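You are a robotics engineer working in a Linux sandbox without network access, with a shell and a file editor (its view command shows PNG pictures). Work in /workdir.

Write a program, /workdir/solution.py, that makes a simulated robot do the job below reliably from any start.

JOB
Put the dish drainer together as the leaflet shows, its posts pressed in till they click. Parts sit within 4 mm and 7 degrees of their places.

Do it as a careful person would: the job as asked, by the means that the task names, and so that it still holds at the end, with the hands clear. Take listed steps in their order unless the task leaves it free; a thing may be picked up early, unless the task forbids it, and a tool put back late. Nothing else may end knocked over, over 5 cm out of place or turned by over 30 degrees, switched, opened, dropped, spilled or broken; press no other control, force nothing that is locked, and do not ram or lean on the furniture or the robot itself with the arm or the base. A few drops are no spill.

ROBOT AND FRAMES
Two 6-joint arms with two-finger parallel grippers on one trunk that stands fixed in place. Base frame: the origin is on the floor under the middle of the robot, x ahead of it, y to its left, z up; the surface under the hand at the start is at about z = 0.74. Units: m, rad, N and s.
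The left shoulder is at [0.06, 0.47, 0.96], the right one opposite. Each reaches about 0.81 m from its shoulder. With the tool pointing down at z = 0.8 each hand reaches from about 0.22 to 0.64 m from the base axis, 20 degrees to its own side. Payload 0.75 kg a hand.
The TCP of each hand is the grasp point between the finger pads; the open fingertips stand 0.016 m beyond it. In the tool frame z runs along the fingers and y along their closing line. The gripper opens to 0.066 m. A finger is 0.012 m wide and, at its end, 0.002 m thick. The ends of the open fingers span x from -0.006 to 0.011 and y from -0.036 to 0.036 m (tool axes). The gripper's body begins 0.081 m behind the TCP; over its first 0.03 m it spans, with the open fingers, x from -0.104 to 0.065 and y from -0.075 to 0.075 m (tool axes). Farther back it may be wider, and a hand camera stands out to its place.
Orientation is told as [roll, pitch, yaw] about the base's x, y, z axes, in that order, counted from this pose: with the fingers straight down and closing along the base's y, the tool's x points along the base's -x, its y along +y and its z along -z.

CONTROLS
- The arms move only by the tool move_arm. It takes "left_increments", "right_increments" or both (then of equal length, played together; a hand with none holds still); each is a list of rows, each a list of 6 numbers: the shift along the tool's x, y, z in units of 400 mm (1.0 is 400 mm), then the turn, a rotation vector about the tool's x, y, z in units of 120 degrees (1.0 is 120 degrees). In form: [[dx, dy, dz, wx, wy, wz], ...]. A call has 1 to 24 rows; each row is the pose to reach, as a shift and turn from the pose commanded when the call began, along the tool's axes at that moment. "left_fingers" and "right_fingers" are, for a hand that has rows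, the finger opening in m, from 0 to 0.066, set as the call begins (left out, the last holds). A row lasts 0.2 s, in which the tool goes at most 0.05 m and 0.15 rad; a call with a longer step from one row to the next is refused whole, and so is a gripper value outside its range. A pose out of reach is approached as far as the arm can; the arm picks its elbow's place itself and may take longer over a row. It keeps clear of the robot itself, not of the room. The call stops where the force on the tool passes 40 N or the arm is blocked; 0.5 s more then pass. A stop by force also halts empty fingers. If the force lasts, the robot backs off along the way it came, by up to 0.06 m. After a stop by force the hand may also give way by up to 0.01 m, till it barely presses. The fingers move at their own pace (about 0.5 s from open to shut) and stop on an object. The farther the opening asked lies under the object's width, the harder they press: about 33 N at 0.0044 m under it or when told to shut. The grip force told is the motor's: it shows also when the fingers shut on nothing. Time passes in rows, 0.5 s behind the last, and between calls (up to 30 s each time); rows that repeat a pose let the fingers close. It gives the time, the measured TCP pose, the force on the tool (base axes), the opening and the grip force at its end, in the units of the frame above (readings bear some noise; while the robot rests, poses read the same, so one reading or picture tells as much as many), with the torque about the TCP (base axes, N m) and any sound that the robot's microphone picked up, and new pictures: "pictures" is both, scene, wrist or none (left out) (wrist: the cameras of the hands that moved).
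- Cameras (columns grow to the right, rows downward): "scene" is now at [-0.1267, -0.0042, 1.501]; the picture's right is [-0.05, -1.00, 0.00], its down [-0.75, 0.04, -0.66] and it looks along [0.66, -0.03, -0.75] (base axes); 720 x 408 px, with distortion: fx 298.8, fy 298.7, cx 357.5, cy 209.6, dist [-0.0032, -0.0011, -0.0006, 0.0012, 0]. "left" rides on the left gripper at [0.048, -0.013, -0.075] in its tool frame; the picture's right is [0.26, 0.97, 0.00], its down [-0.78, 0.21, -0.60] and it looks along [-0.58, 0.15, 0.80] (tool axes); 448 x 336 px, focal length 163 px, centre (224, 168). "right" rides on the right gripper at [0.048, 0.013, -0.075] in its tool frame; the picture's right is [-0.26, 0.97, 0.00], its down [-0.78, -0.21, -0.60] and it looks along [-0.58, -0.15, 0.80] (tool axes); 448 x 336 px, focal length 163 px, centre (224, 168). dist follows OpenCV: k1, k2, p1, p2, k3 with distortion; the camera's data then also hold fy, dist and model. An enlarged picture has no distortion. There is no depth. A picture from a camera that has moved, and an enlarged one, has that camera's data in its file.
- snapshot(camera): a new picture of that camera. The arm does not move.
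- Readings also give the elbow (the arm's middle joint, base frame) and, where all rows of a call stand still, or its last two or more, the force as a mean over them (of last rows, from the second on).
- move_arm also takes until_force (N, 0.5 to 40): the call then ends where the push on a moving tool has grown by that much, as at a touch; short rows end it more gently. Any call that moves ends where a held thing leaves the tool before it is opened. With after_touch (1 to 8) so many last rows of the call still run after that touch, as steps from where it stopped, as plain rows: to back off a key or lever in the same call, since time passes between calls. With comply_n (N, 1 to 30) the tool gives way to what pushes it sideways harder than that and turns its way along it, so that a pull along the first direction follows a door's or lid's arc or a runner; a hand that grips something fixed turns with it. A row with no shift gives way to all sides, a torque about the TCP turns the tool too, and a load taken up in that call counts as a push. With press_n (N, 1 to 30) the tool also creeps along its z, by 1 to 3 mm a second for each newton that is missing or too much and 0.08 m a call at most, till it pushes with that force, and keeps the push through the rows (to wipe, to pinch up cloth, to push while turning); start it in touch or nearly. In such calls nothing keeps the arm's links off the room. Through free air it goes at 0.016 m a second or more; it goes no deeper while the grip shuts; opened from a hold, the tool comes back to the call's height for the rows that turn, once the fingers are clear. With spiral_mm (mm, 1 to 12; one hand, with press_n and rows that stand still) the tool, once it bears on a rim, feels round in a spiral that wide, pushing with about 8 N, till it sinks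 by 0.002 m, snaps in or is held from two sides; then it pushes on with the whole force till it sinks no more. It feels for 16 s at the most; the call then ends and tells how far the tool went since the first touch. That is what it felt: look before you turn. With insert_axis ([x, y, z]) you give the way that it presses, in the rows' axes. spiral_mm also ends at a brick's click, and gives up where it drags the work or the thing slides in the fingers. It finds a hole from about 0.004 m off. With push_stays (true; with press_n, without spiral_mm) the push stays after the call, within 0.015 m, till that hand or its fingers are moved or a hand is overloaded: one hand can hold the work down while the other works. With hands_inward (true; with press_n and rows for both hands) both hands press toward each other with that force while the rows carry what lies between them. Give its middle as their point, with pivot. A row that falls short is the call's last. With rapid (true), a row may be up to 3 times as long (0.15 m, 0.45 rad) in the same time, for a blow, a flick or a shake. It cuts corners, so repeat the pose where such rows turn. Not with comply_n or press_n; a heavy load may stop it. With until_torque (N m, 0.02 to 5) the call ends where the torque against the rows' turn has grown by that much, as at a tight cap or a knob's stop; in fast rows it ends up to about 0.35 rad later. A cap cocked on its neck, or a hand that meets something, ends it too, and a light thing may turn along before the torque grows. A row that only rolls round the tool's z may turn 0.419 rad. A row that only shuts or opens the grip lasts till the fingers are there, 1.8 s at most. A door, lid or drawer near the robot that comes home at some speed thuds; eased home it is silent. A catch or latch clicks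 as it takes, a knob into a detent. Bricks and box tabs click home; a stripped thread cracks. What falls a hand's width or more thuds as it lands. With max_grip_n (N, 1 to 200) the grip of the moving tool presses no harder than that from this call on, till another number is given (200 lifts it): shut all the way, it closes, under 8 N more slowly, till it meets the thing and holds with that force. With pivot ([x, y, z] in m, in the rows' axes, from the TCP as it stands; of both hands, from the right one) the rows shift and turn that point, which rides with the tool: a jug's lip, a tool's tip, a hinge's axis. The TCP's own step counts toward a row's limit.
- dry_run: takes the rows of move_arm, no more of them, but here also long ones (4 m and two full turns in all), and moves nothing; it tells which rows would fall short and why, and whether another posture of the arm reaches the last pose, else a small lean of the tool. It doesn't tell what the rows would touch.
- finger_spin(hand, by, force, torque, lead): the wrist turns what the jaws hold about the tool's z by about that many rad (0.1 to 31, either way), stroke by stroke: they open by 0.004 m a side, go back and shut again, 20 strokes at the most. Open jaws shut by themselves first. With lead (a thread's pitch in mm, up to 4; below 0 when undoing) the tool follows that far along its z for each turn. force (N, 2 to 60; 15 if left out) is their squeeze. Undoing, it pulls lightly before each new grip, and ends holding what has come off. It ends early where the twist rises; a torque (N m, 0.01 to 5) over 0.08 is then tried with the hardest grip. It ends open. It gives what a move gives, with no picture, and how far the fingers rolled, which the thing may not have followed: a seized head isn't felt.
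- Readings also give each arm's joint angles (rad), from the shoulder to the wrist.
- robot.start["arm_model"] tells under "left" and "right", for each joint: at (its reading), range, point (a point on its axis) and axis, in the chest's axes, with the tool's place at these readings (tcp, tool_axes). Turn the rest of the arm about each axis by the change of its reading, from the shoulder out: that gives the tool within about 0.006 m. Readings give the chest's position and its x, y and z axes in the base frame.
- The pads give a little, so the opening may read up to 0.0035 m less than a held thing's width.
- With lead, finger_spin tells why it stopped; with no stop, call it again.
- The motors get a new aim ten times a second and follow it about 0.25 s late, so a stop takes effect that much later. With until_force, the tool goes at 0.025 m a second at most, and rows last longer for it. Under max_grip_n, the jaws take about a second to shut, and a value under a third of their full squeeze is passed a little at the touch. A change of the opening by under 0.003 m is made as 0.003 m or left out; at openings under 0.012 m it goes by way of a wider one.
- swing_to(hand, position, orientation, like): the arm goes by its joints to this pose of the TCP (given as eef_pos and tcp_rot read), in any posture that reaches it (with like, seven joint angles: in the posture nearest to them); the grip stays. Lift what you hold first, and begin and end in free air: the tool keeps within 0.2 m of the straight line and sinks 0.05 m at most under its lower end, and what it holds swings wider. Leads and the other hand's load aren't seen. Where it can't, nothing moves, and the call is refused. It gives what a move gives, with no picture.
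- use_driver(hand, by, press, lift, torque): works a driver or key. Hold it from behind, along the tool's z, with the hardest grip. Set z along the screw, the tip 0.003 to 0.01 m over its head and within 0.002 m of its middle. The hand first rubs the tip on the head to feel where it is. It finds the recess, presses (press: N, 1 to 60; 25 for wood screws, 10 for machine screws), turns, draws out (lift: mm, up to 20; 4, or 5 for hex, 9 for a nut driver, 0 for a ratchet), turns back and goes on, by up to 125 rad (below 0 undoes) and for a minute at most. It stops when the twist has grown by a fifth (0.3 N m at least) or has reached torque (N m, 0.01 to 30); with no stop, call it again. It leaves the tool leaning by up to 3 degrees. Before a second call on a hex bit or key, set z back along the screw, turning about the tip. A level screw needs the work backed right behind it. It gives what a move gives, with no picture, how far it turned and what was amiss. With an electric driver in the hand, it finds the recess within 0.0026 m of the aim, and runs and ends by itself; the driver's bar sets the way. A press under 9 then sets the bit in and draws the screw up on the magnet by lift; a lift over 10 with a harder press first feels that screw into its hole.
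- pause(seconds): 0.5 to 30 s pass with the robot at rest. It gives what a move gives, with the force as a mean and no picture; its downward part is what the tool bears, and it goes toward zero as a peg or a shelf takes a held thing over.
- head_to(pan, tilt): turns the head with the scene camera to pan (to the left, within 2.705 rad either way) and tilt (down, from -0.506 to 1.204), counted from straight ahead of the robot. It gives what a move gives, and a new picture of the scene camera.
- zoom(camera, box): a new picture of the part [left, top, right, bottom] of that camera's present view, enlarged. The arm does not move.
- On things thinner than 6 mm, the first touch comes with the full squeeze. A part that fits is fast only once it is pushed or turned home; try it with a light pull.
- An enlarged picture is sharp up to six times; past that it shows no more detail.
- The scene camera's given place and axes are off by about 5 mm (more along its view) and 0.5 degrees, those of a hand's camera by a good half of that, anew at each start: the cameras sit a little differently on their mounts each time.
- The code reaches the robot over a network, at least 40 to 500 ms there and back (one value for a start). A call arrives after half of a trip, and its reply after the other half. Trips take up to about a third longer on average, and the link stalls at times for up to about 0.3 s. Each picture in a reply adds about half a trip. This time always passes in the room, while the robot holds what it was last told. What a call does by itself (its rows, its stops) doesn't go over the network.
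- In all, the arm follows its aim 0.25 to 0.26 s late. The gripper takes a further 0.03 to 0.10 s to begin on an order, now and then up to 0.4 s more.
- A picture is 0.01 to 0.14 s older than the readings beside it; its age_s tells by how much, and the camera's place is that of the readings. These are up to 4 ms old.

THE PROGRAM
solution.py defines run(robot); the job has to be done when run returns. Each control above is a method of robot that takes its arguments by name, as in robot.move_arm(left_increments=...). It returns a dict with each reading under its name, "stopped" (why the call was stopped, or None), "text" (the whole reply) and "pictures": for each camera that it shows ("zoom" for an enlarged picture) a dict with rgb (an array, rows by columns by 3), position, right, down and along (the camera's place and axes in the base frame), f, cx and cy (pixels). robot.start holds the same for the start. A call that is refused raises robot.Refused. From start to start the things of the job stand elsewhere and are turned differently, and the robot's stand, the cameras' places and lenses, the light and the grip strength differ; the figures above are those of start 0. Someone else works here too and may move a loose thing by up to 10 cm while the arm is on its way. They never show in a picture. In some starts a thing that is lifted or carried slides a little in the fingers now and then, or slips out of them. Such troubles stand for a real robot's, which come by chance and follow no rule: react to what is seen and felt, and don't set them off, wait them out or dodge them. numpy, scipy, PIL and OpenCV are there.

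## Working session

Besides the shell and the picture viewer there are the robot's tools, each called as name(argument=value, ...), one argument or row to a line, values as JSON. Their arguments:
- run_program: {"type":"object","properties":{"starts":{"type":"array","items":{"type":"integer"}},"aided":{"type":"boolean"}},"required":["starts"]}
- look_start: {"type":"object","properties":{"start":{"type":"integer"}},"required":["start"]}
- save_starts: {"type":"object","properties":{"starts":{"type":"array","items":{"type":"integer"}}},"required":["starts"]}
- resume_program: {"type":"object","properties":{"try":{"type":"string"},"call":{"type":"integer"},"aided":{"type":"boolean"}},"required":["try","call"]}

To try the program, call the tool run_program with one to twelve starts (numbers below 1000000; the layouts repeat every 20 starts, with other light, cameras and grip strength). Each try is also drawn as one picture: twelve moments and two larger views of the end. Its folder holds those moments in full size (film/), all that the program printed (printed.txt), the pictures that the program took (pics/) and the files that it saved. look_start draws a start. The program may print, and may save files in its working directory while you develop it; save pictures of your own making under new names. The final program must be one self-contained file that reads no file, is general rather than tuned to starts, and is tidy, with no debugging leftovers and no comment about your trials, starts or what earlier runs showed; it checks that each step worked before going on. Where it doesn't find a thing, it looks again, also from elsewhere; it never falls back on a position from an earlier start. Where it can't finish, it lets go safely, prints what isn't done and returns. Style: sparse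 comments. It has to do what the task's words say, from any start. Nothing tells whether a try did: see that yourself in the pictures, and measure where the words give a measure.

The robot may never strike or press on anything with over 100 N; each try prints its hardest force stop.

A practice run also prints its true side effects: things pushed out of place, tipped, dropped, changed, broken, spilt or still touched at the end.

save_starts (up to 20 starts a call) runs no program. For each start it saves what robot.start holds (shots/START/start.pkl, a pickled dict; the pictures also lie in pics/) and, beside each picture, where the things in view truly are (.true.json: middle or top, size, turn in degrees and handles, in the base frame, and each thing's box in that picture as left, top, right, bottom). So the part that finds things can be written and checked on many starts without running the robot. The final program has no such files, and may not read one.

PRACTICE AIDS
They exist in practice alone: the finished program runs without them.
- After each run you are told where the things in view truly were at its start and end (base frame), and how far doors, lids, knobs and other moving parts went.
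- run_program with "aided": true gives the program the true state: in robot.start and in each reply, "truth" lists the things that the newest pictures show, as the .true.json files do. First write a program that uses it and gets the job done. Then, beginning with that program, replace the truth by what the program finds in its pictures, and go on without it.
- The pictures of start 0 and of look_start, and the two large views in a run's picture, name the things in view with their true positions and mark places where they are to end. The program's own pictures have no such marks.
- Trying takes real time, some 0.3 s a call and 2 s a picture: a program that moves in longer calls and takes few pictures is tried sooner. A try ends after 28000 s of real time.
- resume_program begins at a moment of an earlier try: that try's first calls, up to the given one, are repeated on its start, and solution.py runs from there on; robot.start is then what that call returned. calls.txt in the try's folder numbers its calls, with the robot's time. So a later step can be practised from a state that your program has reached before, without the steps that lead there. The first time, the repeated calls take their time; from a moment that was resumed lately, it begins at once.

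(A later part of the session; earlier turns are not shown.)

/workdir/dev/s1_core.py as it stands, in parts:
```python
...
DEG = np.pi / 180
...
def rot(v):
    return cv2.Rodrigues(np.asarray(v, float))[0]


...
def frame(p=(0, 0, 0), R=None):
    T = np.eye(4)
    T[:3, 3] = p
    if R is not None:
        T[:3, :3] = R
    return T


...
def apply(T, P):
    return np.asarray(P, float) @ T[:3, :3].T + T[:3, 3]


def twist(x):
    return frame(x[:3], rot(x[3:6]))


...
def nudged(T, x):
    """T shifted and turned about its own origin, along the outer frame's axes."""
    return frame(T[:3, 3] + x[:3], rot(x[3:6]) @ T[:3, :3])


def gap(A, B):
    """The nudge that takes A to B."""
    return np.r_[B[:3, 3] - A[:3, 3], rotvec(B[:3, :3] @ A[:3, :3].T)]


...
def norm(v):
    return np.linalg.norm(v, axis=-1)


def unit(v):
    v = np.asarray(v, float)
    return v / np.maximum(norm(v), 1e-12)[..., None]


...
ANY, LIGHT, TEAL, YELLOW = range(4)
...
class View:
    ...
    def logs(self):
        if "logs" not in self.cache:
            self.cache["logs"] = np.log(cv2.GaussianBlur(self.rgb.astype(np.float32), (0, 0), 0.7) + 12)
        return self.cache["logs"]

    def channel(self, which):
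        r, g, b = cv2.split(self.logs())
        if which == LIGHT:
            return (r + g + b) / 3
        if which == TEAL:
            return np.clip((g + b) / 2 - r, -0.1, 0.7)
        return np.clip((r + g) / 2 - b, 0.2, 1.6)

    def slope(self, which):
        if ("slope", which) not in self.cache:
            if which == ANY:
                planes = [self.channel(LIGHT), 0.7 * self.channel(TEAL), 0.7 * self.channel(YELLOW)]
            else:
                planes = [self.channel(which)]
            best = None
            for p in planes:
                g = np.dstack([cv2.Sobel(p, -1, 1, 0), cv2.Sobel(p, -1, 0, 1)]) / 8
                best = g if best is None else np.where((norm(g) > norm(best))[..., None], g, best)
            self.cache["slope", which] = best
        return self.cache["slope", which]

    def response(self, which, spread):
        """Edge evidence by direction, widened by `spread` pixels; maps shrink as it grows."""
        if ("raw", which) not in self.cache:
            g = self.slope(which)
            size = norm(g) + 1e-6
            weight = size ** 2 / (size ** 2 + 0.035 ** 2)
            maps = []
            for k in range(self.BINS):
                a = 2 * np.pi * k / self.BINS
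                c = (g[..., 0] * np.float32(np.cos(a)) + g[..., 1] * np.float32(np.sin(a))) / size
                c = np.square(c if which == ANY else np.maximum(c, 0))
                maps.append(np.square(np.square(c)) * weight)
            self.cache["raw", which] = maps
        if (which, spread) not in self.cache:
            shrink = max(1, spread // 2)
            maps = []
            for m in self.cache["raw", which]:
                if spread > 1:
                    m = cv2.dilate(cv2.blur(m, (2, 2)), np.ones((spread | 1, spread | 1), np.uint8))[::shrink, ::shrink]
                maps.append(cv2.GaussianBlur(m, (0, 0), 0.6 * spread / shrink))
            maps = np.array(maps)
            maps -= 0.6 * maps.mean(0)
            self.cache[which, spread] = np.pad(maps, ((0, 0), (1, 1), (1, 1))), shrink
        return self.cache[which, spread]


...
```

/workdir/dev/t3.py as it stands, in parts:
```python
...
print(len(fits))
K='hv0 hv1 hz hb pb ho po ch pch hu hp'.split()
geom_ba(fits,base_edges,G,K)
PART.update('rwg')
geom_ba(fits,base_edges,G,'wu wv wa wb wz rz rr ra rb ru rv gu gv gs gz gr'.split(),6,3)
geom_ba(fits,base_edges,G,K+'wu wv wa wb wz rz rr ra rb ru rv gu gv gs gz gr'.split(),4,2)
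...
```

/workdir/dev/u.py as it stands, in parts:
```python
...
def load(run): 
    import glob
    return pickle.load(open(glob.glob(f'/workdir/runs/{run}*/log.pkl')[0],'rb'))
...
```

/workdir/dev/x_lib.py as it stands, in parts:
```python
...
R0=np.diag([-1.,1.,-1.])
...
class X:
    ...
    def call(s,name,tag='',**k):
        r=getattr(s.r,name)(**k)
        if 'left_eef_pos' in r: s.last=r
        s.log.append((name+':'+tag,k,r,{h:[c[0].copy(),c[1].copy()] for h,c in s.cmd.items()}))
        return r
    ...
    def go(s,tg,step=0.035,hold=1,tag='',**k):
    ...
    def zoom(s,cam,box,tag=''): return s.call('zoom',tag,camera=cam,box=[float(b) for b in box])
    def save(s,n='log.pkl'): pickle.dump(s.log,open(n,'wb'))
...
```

View /workdir/pics/a.png

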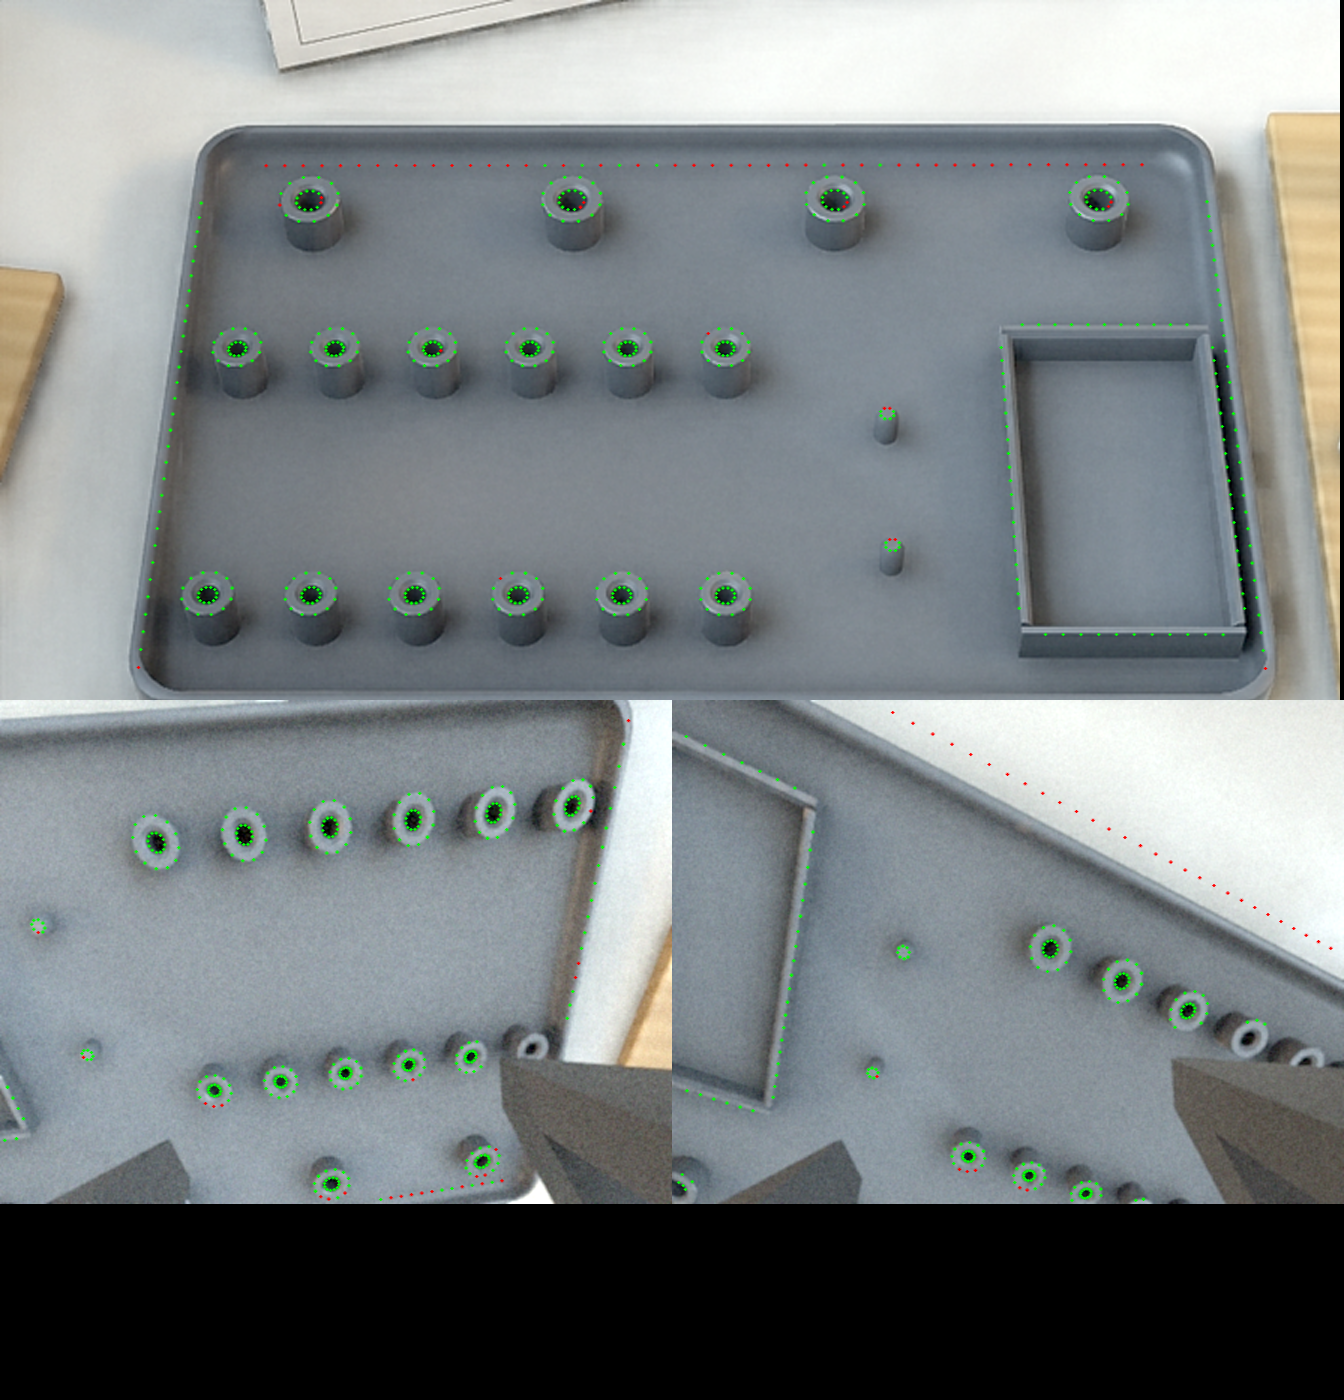

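```bash
cd /workdir/dev && python3 - <<'E'
s=open('s1_core.py').read()
old=s[s.index("    def channel(self, which):"):s.index("    def response(")]
new='''    def channel(self, which):
        r, g, b = cv2.split(self.logs())
        if which == LIGHT:
            return np.exp((r + g + b) / 3)
        if which == TEAL:
            return np.clip((g + b) / 2 - r, -0.1, 0.7)
        return np.clip((r + g) / 2 - b, 0.2, 1.6)

    def slope(self, which):
        if ("slope", which) not in self.cache:
            if which == ANY:
                g = self.slope(LIGHT)
                for other in (0.7 * self.slope(TEAL), 0.7 * self.slope(YELLOW)):
                    g = np.where((norm(other) > norm(g))[..., None], other, g)
            else:
                plane = self.channel(which)
                g = np.dstack([cv2.Sobel(plane, -1, 1, 0), cv2.Sobel(plane, -1, 0, 1)]) / 8
                if which == LIGHT:
                    g /= cv2.GaussianBlur(plane, (0, 0), 4)[..., None]
            self.cache["slope", which] = g
        return self.cache["slope", which]

'''
open('s1_core.py','w').write(s.replace(old,new))
s=open('m0.py').read()
a=s.index('G=dict');b=s.index('PART=')
s=s[:a]+'''G=dict(hu=-.143,hv0=-.075,hv1=.015,pv=.076,hz=.026,pz=.0243,hb=.003,pb=.0043,ho=.0074,po=.0094,ch=.001,pch=.001,hp=.03,pp=.084,pu=0.,
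       wu=.1242,wv=-.030,wa=.0324,wb=.0564,wz=.022,rr=.002,rz=.018,ra=.163,rb=.108,ru=0.,rv=0.,gu=.056,gv=-.03,gs=.024,gz=.02,gr=.002)
'''+s[b:]
open('m0.py','w').write(s)
s=open('t3.py').read()
s=s.replace("K='hv0 hv1 hz hb pb ho po ch pch hu hp'","K='pv pz hb pb ho po ch pch hu'").replace("'wu wv wa wb wz rz rr ra rb ru rv gu gv gs gz gr'.split(),6,3","'rz ra rb ru rv'.split(),5,5").replace("wz rz rr ra","wz rz ra")
open('t3.py','w').write(s)
E
python3 t3.py; cat > t4.py <<'E'
from u import *
G,D=pickle.load(open('cal1.pkl','rb'))
for (run,h,i,T,M,q,cmd,F),x,cov,sup in D:
    if run.endswith('t2') :
        R=T[:3,:3]
        print(h[0],i,np.array2string(np.array(q)[[0,1,3,4,5,6]],precision=2),'W',(x[:3]*1e3).round(1),(x[3:]/DEG).round(1),'T',(R.T@x[:3]*1e3).round(1),(R.T@x[3:]/DEG).round(1),'sd %.1f %.2f'%(np.sqrt(np.trace(cov[:3,:3]))*1e3,np.sqrt(np.trace(cov[3:,3:]))/DEG))
E
python3 t4.py
```

```text
81
pv=76.02(0.05) pz=24.02(0.12) hb=3.09(0.01) pb=4.49(0.02) ho=7.33(0.01) po=9.39(0.03) ch=1.05(0.04) pch=0.68(0.07) hu=-142.94(0.04) support 0.90
rz=17.27(0.10) ra=163.06(0.07) rb=108.34(0.06) ru=1.04(0.03) rv=2.16(0.04) support 0.89
pv=75.95(0.05) pz=24.10(0.09) hb=3.09(0.01) pb=4.49(0.02) ho=7.32(0.01) po=9.38(0.03) ch=1.03(0.04) pch=0.61(0.07) hu=-142.97(0.04) wu=124.28(0.07) wv=-29.88(0.05) wa=32.31(0.03) wb=56.35(0.05) wz=22.22(0.12) rz=18.20(0.12) ra=162.48(0.09) rb=107.90(0.07) ru=1.36(0.05) rv=1.88(0.05) gu=56.22(0.06) gv=-29.94(0.05) gs=24.02(0.05) gz=20.02(0.16) gr=2.07(0.03) support 0.89
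r 5 [ 0.86  0.49  1.7  -0.34  0.54  1.11] W [ 6.8 -8.4 -1.1] [ 3.5  3.9 -7. ] T [-6.1 -8.8  1.9] [-0.2  2.3  8.5] sd 0.3 0.16
r 7 [ 0.98  0.52  1.52 -0.52  0.85  0.88] W [ 3.3 -8.6 -4.1] [ 3.4  3.5 -6.5] T [ 2.4 -8.5  4.9] [-1.2  3.   7.5] sd 0.7 0.28
r 8 [ 0.86  0.9   0.76 -0.01  1.34  1.18] W [ 2.8 -3.   2.3] [ 3.4  4.3 -4.8] T [-3.7 -1.6 -2.4] [-1.5  4.5  5.5] sd 0.7 0.27
r 9 [ 0.97  0.81  1.06 -0.01  0.82  0.98] W [ 7.5 -4.7  2. ] [ 3.   4.6 -5.6] T [-8.  -4.  -1.6] [-1.3  2.2  7.5] sd 0.6 0.27
r 10 [ 0.99  0.89  0.68 -0.    1.43  0.74] W [ 2.7 -2.1  2.6] [ 2.7  4.6 -4.4] T [-2.3 -2.4 -2.6] [-3.3  3.4  5.1] sd 0.4 0.14
r 12 [0.74 0.88 0.76 0.   1.54 0.39] W [ 1.1 -1.9  1.3] [ 3.5  3.4 -4.6] T [-0.4 -2.2 -1.3] [-4.6  2.   4.5] sd 1.2 0.45
r 13 [0.99 0.9  0.63 0.   1.38 0.98] W [ 3.3 -2.9  3.1] [ 2.9  4.8 -4.1] T [-3.7 -2.3 -3.2] [-2.3  3.8  5.3] sd 0.8 0.25
r 14 [0.87 0.58 1.31 0.23 1.07 0.16] W [ 3.9 -0.2  4.7] [ 2.9  4.2 -5.7] T [-3.6 -1.3 -4.8] [-4.   0.2  6.5] sd 0.6 0.21
r 15 [0.97 0.77 0.96 0.   1.41 0.26] W [ 1.4 -1.5  2.1] [ 2.7  4.2 -5.2] T [-0.1 -2.1 -2.1] [-4.8  1.4  5.2] sd 0.4 0.17
r 17 [0.93 0.89 0.69 0.   1.3  0.92] W [ 3.3 -3.   2.4] [ 3.1  4.5 -4.3] T [-3.6 -2.5 -2.5] [-2.4  3.4  5.6] sd 1.0 0.35
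r 18 [ 0.9   0.9   0.66 -0.    1.52 -0.33] W [ 1.6 -1.8  2.1] [ 3.2  3.8 -4.4] T [ 1.1 -2.2 -2.1] [-4.4 -1.6  4.7] sd 0.8 0.28
r 19 [ 0.81  0.89  0.85 -0.    1.43 -0.34] W [ 1.9 -1.4  1.8] [ 3.3  3.6 -5.2] T [ 0.6 -2.3 -1.8] [-4.8 -1.6  5. ] sd 0.5 0.22
r 20 [1.02 0.89 0.72 0.   1.26 1.02] W [ 4.6 -2.6  3.3] [ 2.7  5.1 -4.5] T [-5.  -1.8 -3.2] [-2.   3.9  5.8] sd 0.4 0.15
r 22 [0.85 0.75 1.2  0.01 0.73 2.06] W [ 7.3 -6.4  1.7] [ 3.9  4.7 -5.8] T [-8.1  5.3 -1.5] [1.6 2.5 7.9] sd 0.5 0.21
r 23 [ 0.84  0.52  1.46 -0.01  0.69  1.45] W [ 5.9 -6.2  1.6] [ 3.9  4.3 -6. ] T [-8.5 -1.  -1.7] [-0.3  2.5  8. ] sd 0.9 0.33
r 24 [0.81 0.79 0.81 0.   1.55 0.82] W [ 1.1 -1.8  1.7] [ 3.2  3.8 -4.5] T [-1.1 -1.8 -1.7] [-3.2  3.9  4.4] sd 1.1 0.34
r 25 [0.78 0.55 1.47 0.12 0.89 1.9 ] W [ 4.5 -2.6  2.6] [ 3.5  4.5 -6.2] T [-3.7  3.6 -2.7] [1.6 3.7 7.4] sd 0.5 0.21
r 27 [ 0.77  0.62  1.17 -0.    1.06  0.06] W [ 3.1 -3.7  1. ] [ 4.1  3.6 -5.3] T [-0.2 -4.8 -1. ] [-3.7 -0.   6.6] sd 1.3 0.42
r 28 [ 1.02  0.55  1.58 -0.54  0.77  1.36] W [ 4.6 -9.5 -3.2] [ 3.1  3.8 -7. ] T [-2.8 -9.7  4.3] [0.5 3.3 7.9] sd 0.4 0.18
r 29 [ 0.92  0.85  0.92 -0.    0.88  1.19] W [ 7.4 -5.4  2.8] [ 3.5  4.8 -5. ] T [-9.1 -2.  -2.3] [-1.   2.7  7.2] sd 0.9 0.42
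r 30 [ 0.93  0.9   0.79 -0.01  1.07  1.36] W [ 6.2 -4.2  2.1] [ 3.4  5.2 -4.7] T [-7.6 -0.5 -1.8] [-0.4  4.1  6.6] sd 0.4 0.19
r 32 [0.98 0.91 0.73 0.   1.19 0.98] W [ 4.5 -3.4  2.6] [ 3.   4.8 -4.6] T [-4.9 -2.7 -2.6] [-2.   3.4  6.2] sd 0.7 0.28
l 36 [0.87 0.76 0.95 0.   1.44 0.87] W [3.8 2.4 7. ] [1.2 0.  1.3] T [-3.7  2.4 -7. ] [-1.2  0.  -1.3] sd 0.4 0.15
l 38 [0.82 0.81 0.92 0.   1.42 0.7 ] W [3.5 1.9 6.7] [ 1.2 -0.   1.4] T [-3.2  2.4 -6.7] [-1.2  0.1 -1.4] sd 0.8 0.31
l 40 [0.83 0.91 0.8  0.   1.39 0.82] W [3.  2.5 6.2] [1.  0.1 1.4] T [-3.2  2.3 -6.2] [-1.1  0.  -1.3] sd 0.6 0.29
l 41 [0.94 0.74 1.07 0.   1.08 0.92] W [2.7 3.6 5.8] [0.8 0.6 1.2] T [-3.6  2.5 -5.9] [-0.9  0.3 -1.1] sd 0.3 0.13
l 43 [0.81 0.88 0.79 0.   1.41 0.41] W [3.4 2.5 6.5] [1.  0.3 1.4] T [-2.6  3.5 -6.5] [-0.9  0.6 -1.3] sd 0.8 0.34
l 44 [0.99 0.9  0.82 0.   1.1  0.99] W [1.7 4.3 5.6] [0.6 0.5 1.2] T [-2.8  2.7 -6.1] [-0.8  0.1 -1.1] sd 0.5 0.22
l 45 [ 0.97  0.9   0.71 -0.    1.38  2.09] W [2.5 3.5 6. ] [1.  0.3 1.4] T [-3.8 -1.5 -6.1] [-0.6 -1.  -1.3] sd 0.8 0.27
l 46 [0.8  0.64 1.22 0.   1.02 1.81] W [2.9 2.7 5.3] [0.8 0.8 1.2] T [-3.5 -2.3 -5.1] [-1.  -0.6 -1.1] sd 0.5 0.20
l 48 [0.87 0.79 1.06 0.   1.   0.88] W [2.3 3.5 5.5] [0.6 0.5 1.1] T [-3.4  2.2 -5.6] [-0.8  0.3 -1.1] sd 0.6 0.29
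l 49 [0.95 0.79 1.15 0.   0.74 1.52] W [1.2 3.6 4.5] [0.6 0.8 0.9] T [-3.1  0.1 -5.1] [-1.  -0.1 -0.9] sd 0.4 0.18
l 50 [ 0.96  0.61  1.34 -0.26  1.04 -0.24] W [3.2 2.  6.8] [ 0.6 -0.1  1.4] T [ 0.7  5.3 -5.7] [-0.4  0.9 -1.2] sd 0.6 0.23
l 51 [0.95 0.63 1.21 0.   0.81 0.95] W [2.2 4.3 4.7] [0.5 1.  1. ] T [-3.6  2.3 -5.2] [-0.8  0.6 -1.1] sd 0.5 0.16
l 54 [ 0.88  0.9   0.66 -0.01  1.3   1.19] W [2.6 3.5 5.5] [0.8 0.8 1.4] T [-4.2  1.1 -5.5] [-1.1  0.1 -1.4] sd 0.9 0.28
l 55 [0.93 0.88 0.89 0.   1.12 0.94] W [2.1 3.8 5.5] [0.7 0.4 1.2] T [-3.   2.6 -5.7] [-0.9  0.2 -1.1] sd 0.5 0.24
l 58 [0.9  0.73 1.22 0.   0.74 0.63] W [1.3 3.3 4.7] [0.5 0.7 0.9] T [-2.1  2.2 -5. ] [-0.6  0.6 -1. ] sd 0.5 0.24
l 59 [ 1.06  0.51  1.45 -0.31  0.79  1.24] W [2.2 3.8 5.8] [0.2 0.2 1.3] T [-4.4  2.4 -5.2] [-0.7 -0.1 -1.1] sd 0.5 0.19
l 61 [0.83 0.65 1.29 0.   1.23 0.9 ] W [4.3 2.2 6.7] [ 1.1 -0.   1.1] T [-4.3  2.1 -6.8] [-1.1 -0.1 -1.2] sd 0.4 0.22
l 63 [0.9  0.65 1.21 0.   0.8  0.9 ] W [1.6 4.1 4.4] [0.4 0.8 1. ] T [-3.   2.3 -5. ] [-0.7  0.4 -1. ] sd 0.9 0.32
```

```bash
cd /workdir/dev && cat > kin0.py <<'E'
from s1_core import *
USED=[0,1,3,4,5,6]
class Chain:
    def __init__(s,model,chest):
        s.at=np.array(model['at'])[USED]; s.point=np.array(model['point'])[USED]+chest; s.axis=unit(np.array(model['axis'])[USED])
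        s.range=np.array(model['range'])[USED]
        s.tool=frame(np.array(model['tcp'])+chest,Rotation.from_matrix(np.array(model['tool_axes']).T).as_matrix())
    def fk(s,q):
        T=np.eye(4); ax=[];pt=[]
        for a,p,d in zip(s.axis,s.point,q-s.at):
            ax.append(T[:3,:3]@a); pt.append(apply(T,p)); R=rot(a*d); T=T@frame(p-R@p,R)
        T=T@s.tool; ax=np.array(ax); pt=np.array(pt)
        return T,np.c_[np.cross(ax,T[:3,3]-pt),ax].T,pt
E
cat > t5.py <<'E'
from u import *
from kin0 import *
from scipy.optimize import least_squares
G,D=pickle.load(open('cal1.pkl','rb'))
for run in ('005_start2','005_start14'):
    L=load(run)
    for h in ('right','left'):
        ch=Chain(L[0][2]['arm_model'][h],np.array([0,0,.96]))
        d=[(T,np.array(q)[USED],x,cov,F,cmd) for (r,hh,i,T,M,q,cmd,F),x,cov,sup in D if r==run and hh==h]
        e=np.array([gap(ch.fk(q)[0],T) for T,q,*_ in d]); print(run,h,'fk vs read',(e.mean(0)*[1e3,1e3,1e3,57,57,57]).round(2),(e.std(0)*[1e3,1e3,1e3,57,57,57]).round(2))
        def pred(th,q):
            T,J,pt=ch.fk(q)
            g=np.zeros(6)
            for m,c in ((.8,(pt[1]+pt[2])/2),(.9,(pt[2]+pt[4])/2),(1.,.6*pt[4]+.4*T[:3,3])): pass
            for j in range(6):
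                for first,m,c in ((1,.8,(pt[1]+pt[2])/2),(2,.9,(pt[2]+pt[4])/2),(5,1.,.6*pt[4]+.4*T[:3,3])):
                    if j<=first: g[j]+=J[3:,j]@np.cross(c-pt[j],[0,0,-9.8*m])
            T2=ch.fk(q+th[:6]+th[18:24]*g)[0]
            T2=nudged(T2@twist(th[6:12]),th[12:18])
            return gap(T,T2)
        for name,sg in (('j',[.05]*6+[1e-5]*3+[1e-5]*3+[1e-5]*6+[1e-7]*6),('j+tool',[.05]*6+[.02]*3+[.005]*3+[1e-3]*3+[1e-5,1e-5,.005]+[1e-7]*6),('j+world',[.05]*6+[.003]*3+[.005]*3+[.03]*3+[1e-5,1e-5,.005]+[1e-7]*6),('all',[.05]*6+[.02]*3+[.005]*3+[.02]*3+[1e-5,1e-5,.005]+[.005]*6)):
            sg=np.array(sg)
            def res(z): return np.concatenate([np.linalg.solve(np.linalg.cholesky(cov+np.diag([.0002]*3+[.001]*3)**2),pred(z*sg,q)-x) for T,q,x,cov,*_ in d]+[z])
            o=least_squares(res,np.zeros(24),loss='soft_l1'); th=o.x*sg
            e=np.array([pred(th,q)-x for T,q,x,*_ in d])
            print('  ',name,'cost %.0f'%o.cost,(e.std(0)*[1e3,1e3,1e3,57,57,57]).round(2),'q',(th[:6]/DEG).round(1),'tool',(th[6:9]*1e3).round(1),'w',(th[12:15]*1e3).round(1),'g',(th[18:]/DEG).round(2) if name=='all' else '')
E
python3 t5.py
```

```text
005_start2 right fk vs read [ 0.1   0.08 -0.09  0.01 -0.02  0.02] [0.32 0.3  0.34 0.05 0.04 0.05]
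   j cost 74 [0.39 0.38 0.6  0.1  0.24 0.07] q [-2.  -0.  -0.3  5.   0.5  2.4] tool [-0. -0.  0.] w [ 0.  0. -0.] g 
   j+tool cost 35 [0.41 0.24 0.45 0.09 0.2  0.06] q [-2.  -0.5  0.1  5.   0.3  2.5] tool [-0.8 -0.1  2.9] w [-0.2 -0.3  0.1] g 
   j+world cost 35 [0.41 0.24 0.45 0.09 0.2  0.06] q [-2.  -0.5  0.1  5.   0.3  2.5] tool [-0.8 -0.1  2.9] w [-0.2 -0.4  0.2] g 
   all cost 34 [0.42 0.24 0.44 0.09 0.2  0.06] q [-2.  -0.  -0.2  5.   0.2  2.5] tool [-0.8 -0.1  3.3] w [-0.6 -0.6  1.8] g [ 0.   -0.03  0.06 -0.13  0.02  0.  ]
005_start2 left fk vs read [ 0.01  0.06  0.03  0.02 -0.   -0.01] [0.26 0.3  0.41 0.06 0.04 0.04]
   j cost 165 [1.16 1.11 0.36 0.15 0.2  0.08] q [-0.2 -0.2 -0.9 -0.6  1.8  1.2] tool [-0.  0. -0.] w [ 0. -0.  0.] g 
   j+tool cost 22 [0.3  0.21 0.19 0.07 0.11 0.03] q [ 0.5  0.2 -0.6 -0.6  1.3  2.2] tool [-0.1  0.3 -6.2] w [ 6.9  2.2 -0.2] g 
   j+world cost 15 [0.3  0.21 0.19 0.07 0.12 0.03] q [ 0.6  0.2 -0.6 -0.6  1.3  2.2] tool [-0.1  0.2 -6. ] w [ 7.7  2.9 -0.2] g 
   all cost 13 [0.31 0.2  0.18 0.07 0.12 0.03] q [ 0.6 -0.1 -0.2 -0.6  1.3  2.2] tool [-0.1  0.2 -6.3] w [ 7.7  2.6 -1.2] g [ 0.    0.02 -0.07 -0.08  0.04 -0.  ]
005_start14 right fk vs read [ 0.07  0.05  0.11  0.01 -0.03 -0.  ] [0.31 0.22 0.43 0.05 0.03 0.04]
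   j cost 149 [0.65 1.03 0.56 0.1  0.18 0.05] q [ 0.9 -1.   1.3 -0.4 -1.9  2.2] tool [ 0. -0.  0.] w [-0. -0. -0.] g 
   j+tool cost 33 [0.37 0.24 0.36 0.07 0.15 0.04] q [ 0.3  0.1 -0.2 -0.5 -2.   2. ] tool [ 2.3 -0.5 -0. ] w [-6.7 -0.2  2.4] g 
   j+world cost 25 [0.37 0.25 0.36 0.07 0.15 0.04] q [ 0.2  0.1 -0.2 -0.5 -2.1  2. ] tool [ 2.3 -0.5  0.2] w [-7.  -0.2  3.4] g 
   all cost 23 [0.37 0.27 0.35 0.07 0.15 0.04] q [ 0.2  0.6 -0.4 -0.4 -2.1  2. ] tool [ 2.3 -0.6  0.2] w [-7.2 -0.6  5. ] g [-0.   -0.02  0.    0.12 -0.02  0.  ]
005_start14 left fk vs read [ 0.04  0.11  0.14 -0.01 -0.01  0.03] [0.25 0.25 0.39 0.05 0.04 0.05]
   j cost 120 [0.81 0.72 0.59 0.1  0.11 0.08] q [-0.5 -0.3  0.4  2.5 -1.7 -2.4] tool [ 0. -0.  0.] w [-0.  0. -0.] g 
   j+tool cost 34 [0.32 0.23 0.34 0.09 0.11 0.06] q [-0.8 -0.1 -0.4  2.4 -1.4 -2.3] tool [ 0.4 -1.1  2.5] w [-4.3  1.6 -0.2] g 
   j+world cost 30 [0.31 0.24 0.33 0.1  0.11 0.06] q [-0.8 -0.1 -0.4  2.4 -1.4 -2.3] tool [ 0.4 -1.2  2.4] w [-4.7  1.6 -0.4] g 
   all cost 28 [0.3  0.25 0.34 0.09 0.1  0.06] q [-0.8  0.3 -0.2  2.4 -1.4 -2.3] tool [ 0.5 -1.1  2.5] w [-5.   1.9  1. ] g [-0.   -0.01 -0.11 -0.05  0.17 -0.  ]
```

```bash
cd /workdir/dev && cat >> kin0.py <<'E'
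    def ik(s,T,q):
        q=np.array(q,float)
        for _ in range(60):
            A,J,_=s.fk(q); e=gap(A,T)
            if norm(e)<1e-6: break
            d=np.linalg.solve(J.T@J+1e-5*np.eye(6),J.T@e); q=np.clip(q+d*min(1,.3/np.abs(d).max()),*s.range.T)
        return q,norm(e)
E
cat > t6.py <<'E'
from u import *
from kin0 import *
for run in ('004','005_start2','005_start14'):
    L=load(run)
    for h in ('right','left'):
        ch=Chain(L[0][2]['arm_model'][h],np.array([0,0,.96])); R=[]; qp=np.array(L[0][2][h+'_joint angles'])[USED]
        for i,(n,k,r,cmd) in enumerate(L):
            if h+'_increments' in k:
                q=np.array(r[h+'_joint angles'])[USED]; qc,e=ch.ik(frame(*cmd[h]),q); J=ch.fk(q)[1]
                tau=J.T@np.r_[r[h+'_ft_force'],r[h+'_ft_torque']]
                if e<1e-4: R.append(np.r_[qc-q,tau,q-qp,q])
                if run=='005_start14' and h=='left': print(i,((qc-q)*1e3).round(0),tau.round(2),(q-qp).round(2),'%.4f'%e, r['text'].split('\n')[0][:100] if 'short' in r['text'] else '')
                qp=q
        R=np.array(R); print(run,h,len(R))
        print('   K',[ '%.0f(%.1f)'%(-(c:=np.polyfit(R[:,j],R[:,6+j],1))[0],-c[1]/c[0]*1e3) for j in range(6)], 'b',['%.1f/%.1f'%(np.median(R[R[:,12+j]>.02,j])*1e3,np.median(R[R[:,12+j]<-.02,j])*1e3) for j in range(6)])
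print([r['text'] for n,k,r,c in L if 'short' in r['text'] or 'reach' in r['text']][:1])
E
python3 t6.py 2>&1 | grep -v -i warn | cut -c1-330
```

```text
  return _methods._mean(a, axis=axis, dtype=dtype,
  ret = ret.dtype.type(ret / rcount)
004 right 15
   K ['7(1.8)', '7(11.0)', '109(10.3)', '26(-4.1)', '-85(-19.6)', '-0(-30.1)'] b ['2.7/-1.5', '8.8/-12.8', '13.3/1.3', 'nan/nan', '-16.2/-18.9', '2.7/-1.9']
004 left 5
   K ['47(-1.2)', '24(-4.4)', '120(18.2)', '-22(2.7)', '49(-16.7)', '-1(2.5)'] b ['4.5/-0.1', '4.9/-21.4', '23.3/9.9', 'nan/nan', '-18.5/-26.2', '5.6/-1.0']
005_start2 right 26
   K ['2(-52.0)', '-16(-49.7)', '43(19.0)', '7(0.2)', '13(9.3)', '0(76.4)'] b ['3.5/-1.1', '2.5/-31.2', '8.5/8.4', '4.4/-1.7', '-12.3/-17.5', '3.8/-4.0']
005_start2 left 26
   K ['23(2.9)', '-16(-25.5)', '63(2.4)', '-9(-1.8)', '-41(-13.9)', '1(0.5)'] b ['2.9/-2.6', '3.9/-36.6', '11.0/-4.0', '0.3/-4.0', '-11.3/-10.1', '2.6/-0.7']
005_start14 right 26
   K ['19(-0.7)', '-16(-47.8)', '81(10.4)', '-5(-4.0)', '-22(-37.4)', '1(9.8)'] b ['1.6/-2.7', '3.5/-30.9', '9.7/-1.9', '-1.6/-8.0', '-10.3/-15.3', '7.0/-3.2']
1 [ -4. -16.   6.  -2.  -1.  -5.] [ 0.15 -0.01 -1.24  0.13 -0.9   0.03] [-0.52 -0.41  0.37  0.    0.04 -0.52] 0.0000 
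35 [  6.  -5.  16.   3. -16.   5.] [-0.23  0.6   1.86 -0.07  1.29 -0.01] [ 0.57  0.84 -0.91 -0.    0.07  0.57] 0.0000 
36 [  3.   4.  -5.   4. -12.   2.] [ 0.01 -0.09  1.08  0.03  1.11  0.01] [ 0.14  0.14  0.   -0.   -0.14  0.14] 0.0000 
38 [ -3. -34.  15.   5. -23.   0.] [ 0.19 -0.05 -1.4   0.08 -0.9  -0.03] [-0.13 -0.2   0.36  0.1  -0.43  0.5 ] 0.0000 
39 [  3. -15.  30.  -0. -25.  -1.] [-0.13  1.12  1.96 -0.04  1.64 -0.02] [ 0.15  0.37 -0.81 -0.1   0.38 -1.49] 0.0000 
40 [  1. -11.  12.   6. -12.   0.] [-0.12 -0.08  0.19 -0.06  0.22  0.01] [ 0.07 -0.01  0.05 -0.    0.18  1.07] 0.0000 
41 [  1.   1.   3.   3. -10.   4.] [-0.82 -1.08 -1.03 -0.16 -0.49  0.04] [-0.07  0.01  0.12  0.   -0.46  0.15] 0.0000 
43 [ -6. -30.  21.   3. -17.   2.] [-0.12  0.82  1.07 -0.09  0.72 -0.03] [-0.04  0.01 -0.15  0.    0.58  0.15] 0.0000 
44 [  1. -14.  27.   6. -27.  -0.] [-0.19  0.32  0.61 -0.04  0.57  0.03] [ 0.04 -0.01  0.09 -0.   -0.15 -0.38] 0.0000 
45 [  1.  -7.  11.   5. -11.  -5.] [-0.24 -1.09 -0.89 -0.1  -0.29  0.03] [ 0.06 -0.    0.03  0.   -0.09 -0.78] 0.0000 
46 [ -4. -37.   7.   4.  -6.  -3.] [ 0.25  0.05 -1.12  0.07 -1.07  0.  ] [-0.2  -0.19  0.29  0.    0.04  1.19] 0.0000 
48 [ -4. -31.   0.  10. -17.  -7.] [ 0.33 -0.01 -1.72  0.05 -1.09 -0.01] [ 0.02 -0.07  0.28 -0.01 -0.7  -0.53] 0.0000 
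49 [ 2.  4. -8.  5.  1. -5.] [-0.1   0.99  1.94 -0.03  1.3   0.05] [ 0.17  0.18 -0.4   0.    0.68 -0.09] 0.0000 
50 [ -5. -41.  16.   5. -15.  -4.] [ 0.42 -0.47 -1.87  0.15 -1.35 -0.01] [-0.09 -0.07  0.12  0.   -0.01 -1.14] 0.0000 
51 [  2. -39.  14.   3. -14.   1.] [ 0.15  0.46 -1.24  0.03 -1.01 -0.  ] [ 0.07 -0.08  0.16  0.   -0.57  1.38] 0.0000 
53 [-0.  4. -7. -0. -2. -1.] [-0.03  1.34  2.2  -0.02  1.52 -0.01] [-0.03  0.24 -0.42  0.    0.26 -1.1 ] 0.0000 
54 [ -3. -28.  41.   4. -37.   2.] [-0.31  1.27  1.71 -0.1   1.26 -0.01] [-0.05  0.02 -0.18 -0.    0.28  1.34] 0.0000 
55 [  3. -33. -10.   3.  -0.  -1.] [ 0.34 -0.57 -2.16  0.08 -1.68  0.02] [ 0.06 -0.07  0.32  0.   -0.25 -0.26] 0.0000 
56 [ -4.   0.   1.   7. -14.  -4.] [0.38 0.8  1.12 0.13 0.89 0.03] [-0.03  0.04 -0.24 -0.    0.01 -0.72] 0.0000 
58 [  4. -40.  10.   3. -19.  10.] [-0.68 -0.31 -1.81 -0.13 -1.16  0.01] [ 0.   -0.17  0.53  0.   -0.36  0.42] 0.0000 
59 [  4. -31.   3.  -0.  -3.  12.] [-0.25  0.36 -1.16 -0.12 -0.92  0.03] [ 0.16 -0.24  0.26 -0.32  0.03  0.59] 0.0000 
60 [ -3.  -8.  15.   6. -14.  -7.] [-0.39  1.06  2.1  -0.13  1.79  0.01] [-0.09  0.41 -0.83  0.31  0.56 -1.99] 0.0000 
61 [ -7. -37.  10.   8. -11.  -3.] [-0.23 -0.11 -1.61 -0.12 -1.16  0.01] [-0.14 -0.24  0.64  0.   -0.1   1.66] 0.0000 
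63 [  2.   4. -11.  10. -14.  -5.] [-0.26 -0.12  1.13 -0.07  0.95 -0.01] [ 0.08  0.   -0.09 -0.   -0.43  0.01] 0.0000 
64 [  1. -42.   1.   1.  -6.  -4.] [ 0.17  1.11  0.67  0.08 -0.06 -0.03] [-0.1  -0.04 -0.18  0.01  0.74 -0.11] 0.0000 
65 [ -8. -10.   3.   0.  -1.  -8.] [ 0.05 -0.2  -1.44  0.12 -0.88  0.05] [-0.55 -0.97  1.04  0.   -0.11 -0.56] 0.0000 
005_start14 left 26
   K ['26(-3.0)', '-3(-105.4)', '-19(10.5)', '4(0.4)', '36(-12.1)', '0(19.0)'] b ['2.2/-3.6', '0.1/-35.3', '9.9/7.9', '5.9/-0.3', '-9.2/-12.9', '1.9/-4.2']
[]
```

```bash
cd /workdir/dev && cat > e3.py <<'E'
def run(robot):
    x=X(robot)
    try: body(x)
    finally: x.save()
def body(x):
    h='right'
    x.go({'left':([0.33,0.42,1.02],R0)})
    for k in range(3): x.call('pause','p',seconds=0.5)
    p=np.array([0.33,-0.05,0.85])
    x.go({h:(p,R0)},hold=0,tag='m')
    for s in (0.5,0.5,1,2,5): x.call('pause','p',seconds=s)
    for ax in range(3):
        for d in [1.5]*8+[-1.5]*16+[1.5]*8:
            p=p.copy(); p[ax]+=d*1e-3*(2 if ax==2 else 1)
            x.go({h:(p,R0)},hold=0,tag='s%d'%ax)
        x.call('pause','p',seconds=2)
    p=np.array([0.33,-0.08,0.82])
    x.go({h:(p,R0)},hold=2,tag='m')
    for w in (0.066,0.04,0.02,0.006,0.0):
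        x.go({h:(p,R0)},hold=6,tag='f',right_fingers=w,pictures='wrist')
        x.zoom(h,[134,100,314,235])
    for z in list(np.arange(0.77,0.66,-0.01))+[0.68,0.70,0.72,0.74,0.76,0.8]:
        p=p.copy(); p[2]=z
        r=x.go({h:(p,R0)},hold=2,tag='z')
        if r['stopped']: print(r['text'])
E
cat x_lib.py e3.py > ../solution.py
```

```text
(no output)
```

run_program(
  starts=[10],
)

```text
start 10: the program ran to its end; ended at 139 s after 137 calls; force stops 3, the hardest at 46 N; side effects: none; picture: runs/006_start10/film.png
truly, at the start (base frame, m): drainer base middle [0.527, 0.012, 0.753], turned -93.0 degrees; plate hoop middle [0.526, 0.426, 0.794], turned -89.0 degrees; plate hoop middle [0.527, 0.39, 0.794], turned -89.0 degrees; plate hoop middle [0.527, 0.354, 0.794], turned -89.0 degrees; plate hoop middle [0.528, 0.318, 0.794], turned -89.0 degrees; plate hoop middle [0.529, 0.282, 0.794], turned -89.0 degrees; plate hoop middle [0.529, 0.246, 0.794], turned -89.0 degrees; teal cutlery cup middle [0.453, -0.419, 0.79], turned 165.0 degrees; cup divider middle [0.503, -0.213, 0.8], turned -92.0 degrees; cup divider middle [0.451, -0.211, 0.8], turned -92.0 degrees; yellow sponge dish middle [0.389, -0.296, 0.761], turned 68.0 degrees; teal glass post middle [0.608, -0.22, 0.807], turned -92.0 degrees; teal glass post middle [0.606, -0.276, 0.807], turned -92.0 degrees; teal glass post middle [0.604, -0.332, 0.807], turned -92.0 degrees; teal glass post middle [0.602, -0.388, 0.807], turned -92.0 degrees; folded teal t-shirt middle [0.505, -0.755, 0.771], turned -89.0 degrees
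truly, at the end (base frame, m): drainer base middle [0.527, 0.012, 0.753], turned -93.0 degrees; plate hoop middle [0.526, 0.426, 0.794], turned -89.0 degrees; plate hoop middle [0.527, 0.39, 0.794], turned -89.0 degrees; plate hoop middle [0.527, 0.354, 0.794], turned -89.0 degrees; plate hoop middle [0.528, 0.318, 0.794], turned -89.0 degrees; plate hoop middle [0.529, 0.282, 0.794], turned -89.0 degrees; plate hoop middle [0.529, 0.246, 0.794], turned -89.0 degrees; teal cutlery cup middle [0.453, -0.419, 0.79], turned 165.0 degrees; cup divider middle [0.503, -0.213, 0.8], turned -92.0 degrees; cup divider middle [0.451, -0.211, 0.8], turned -92.0 degrees; yellow sponge dish middle [0.389, -0.296, 0.761], turned 68.0 degrees; post board middle [0.52, -0.302, 0.754], turned -92.0 degrees; hoop board middle [0.528, 0.336, 0.758], turned -89.0 degrees
gs are from after the stop); the commanded pose is now the measured one
STOP stopped in row 3 (right hand): the force on the tool passed its limit at 45 N (the readings are from after the stop); the commanded pose is now the measured one
clock: 128.1
left_eef_pos: [0.3284, 0.4223, 1.0213]
left_tcp_rot: [-0.002, 0.007, 0.0]
left_ft_force: [0.8, -0.5, -0.2]
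left_mean force: [0.52, 0.2, -0.19]
left_ft_torque: [-0.01, 0.05, 0.01]
left_grip_width: 0.066
left_grasp_force: 0.0
left_joint angles: [0.175, -0.271, 0.0, 1.988, 0.003, 1.431, 0.173]
left_elbow: [0.0377, 0.4741, 1.265]
right_eef_pos: [0.3278, -0.0783, 0.7576]
right_tcp_rot: [0.005, 0.012, -0.004]
right_ft_force: [-0.8, -2.7, 3.6]
right_mean force: [-12.71, -21.01, 33.7]
right_ft_torque: [0.09, -0.05, -0.02]
right_grip_width: 0.0
right_grasp_force: 0.2
right_joint angles: [0.965, 0.719, 0.0, 1.536, 0.017, 0.892, 0.958]
right_elbow: [0.198, -0.271, 1.147]
right joints allow a turn about the tool's z of: [2.094, -4.014]
chest position: [0.0, 0.0001, 0.9601]
chest axes: [[1.0, 0.0, 0.0001], [0.0, 1.0, 0.0], [-0.0001, 0.0, 1.0]]
head pan, tilt: [-0.175, 1.004]
stops so far: 2, the hardest at 45 N
stopped in row 3 (right hand): the force on the tool passed its limit at 45 N (the readings are from after the stop); the commanded pose is now the measured one
STOP stopped in row 2 (right hand): the force on the tool passed its limit at 46 N (the readings are from after the stop); the commanded pose is now the measured one
clock: 131.7
left_eef_pos: [0.3284, 0.4223, 1.0213]
left_tcp_rot: [-0.002, 0.007, 0.0]
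left_ft_force: [-0.4, -0.6, 0.9]
left_ft_torque: [0.01, -0.01, 0.01]
left_grip_width: 0.066
left_grasp_force: 0.1
left_joint angles: [0.175, -0.271, 0.0, 1.988, 0.003, 1.431, 0.173]
left_elbow: [0.0377, 0.4741, 1.265]
right_eef_pos: [0.3279, -0.0779, 0.7574]
right_tcp_rot: [0.005, 0.01, -0.003]
right_ft_force: [-0.4, -2.2, 3.5]
right_ft_torque: [0.06, -0.05, -0.03]
right_grip_width: 0.0
right_grasp_force: 0.1
right_joint angles: [0.967, 0.719, 0.0, 1.534, 0.016, 0.89, 0.958]
right_elbow: [0.1981, -0.2711, 1.1471]
right joints allow a turn about the tool's z of: [2.094, -4.014]
chest position: [0.0, 0.0001, 0.9601]
chest axes: [[1.0, 0.0, 0.0001], [0.0, 1.0, 0.0], [-0.0001, 0.0, 1.0]]
head pan, tilt: [-0.175, 1.004]
stops so far: 3, the hardest at 46 N
stopped in row 2 (right hand): the force on the tool passed its limit at 46 N (the readings are from after the stop); the commanded pose is now the measured one
```

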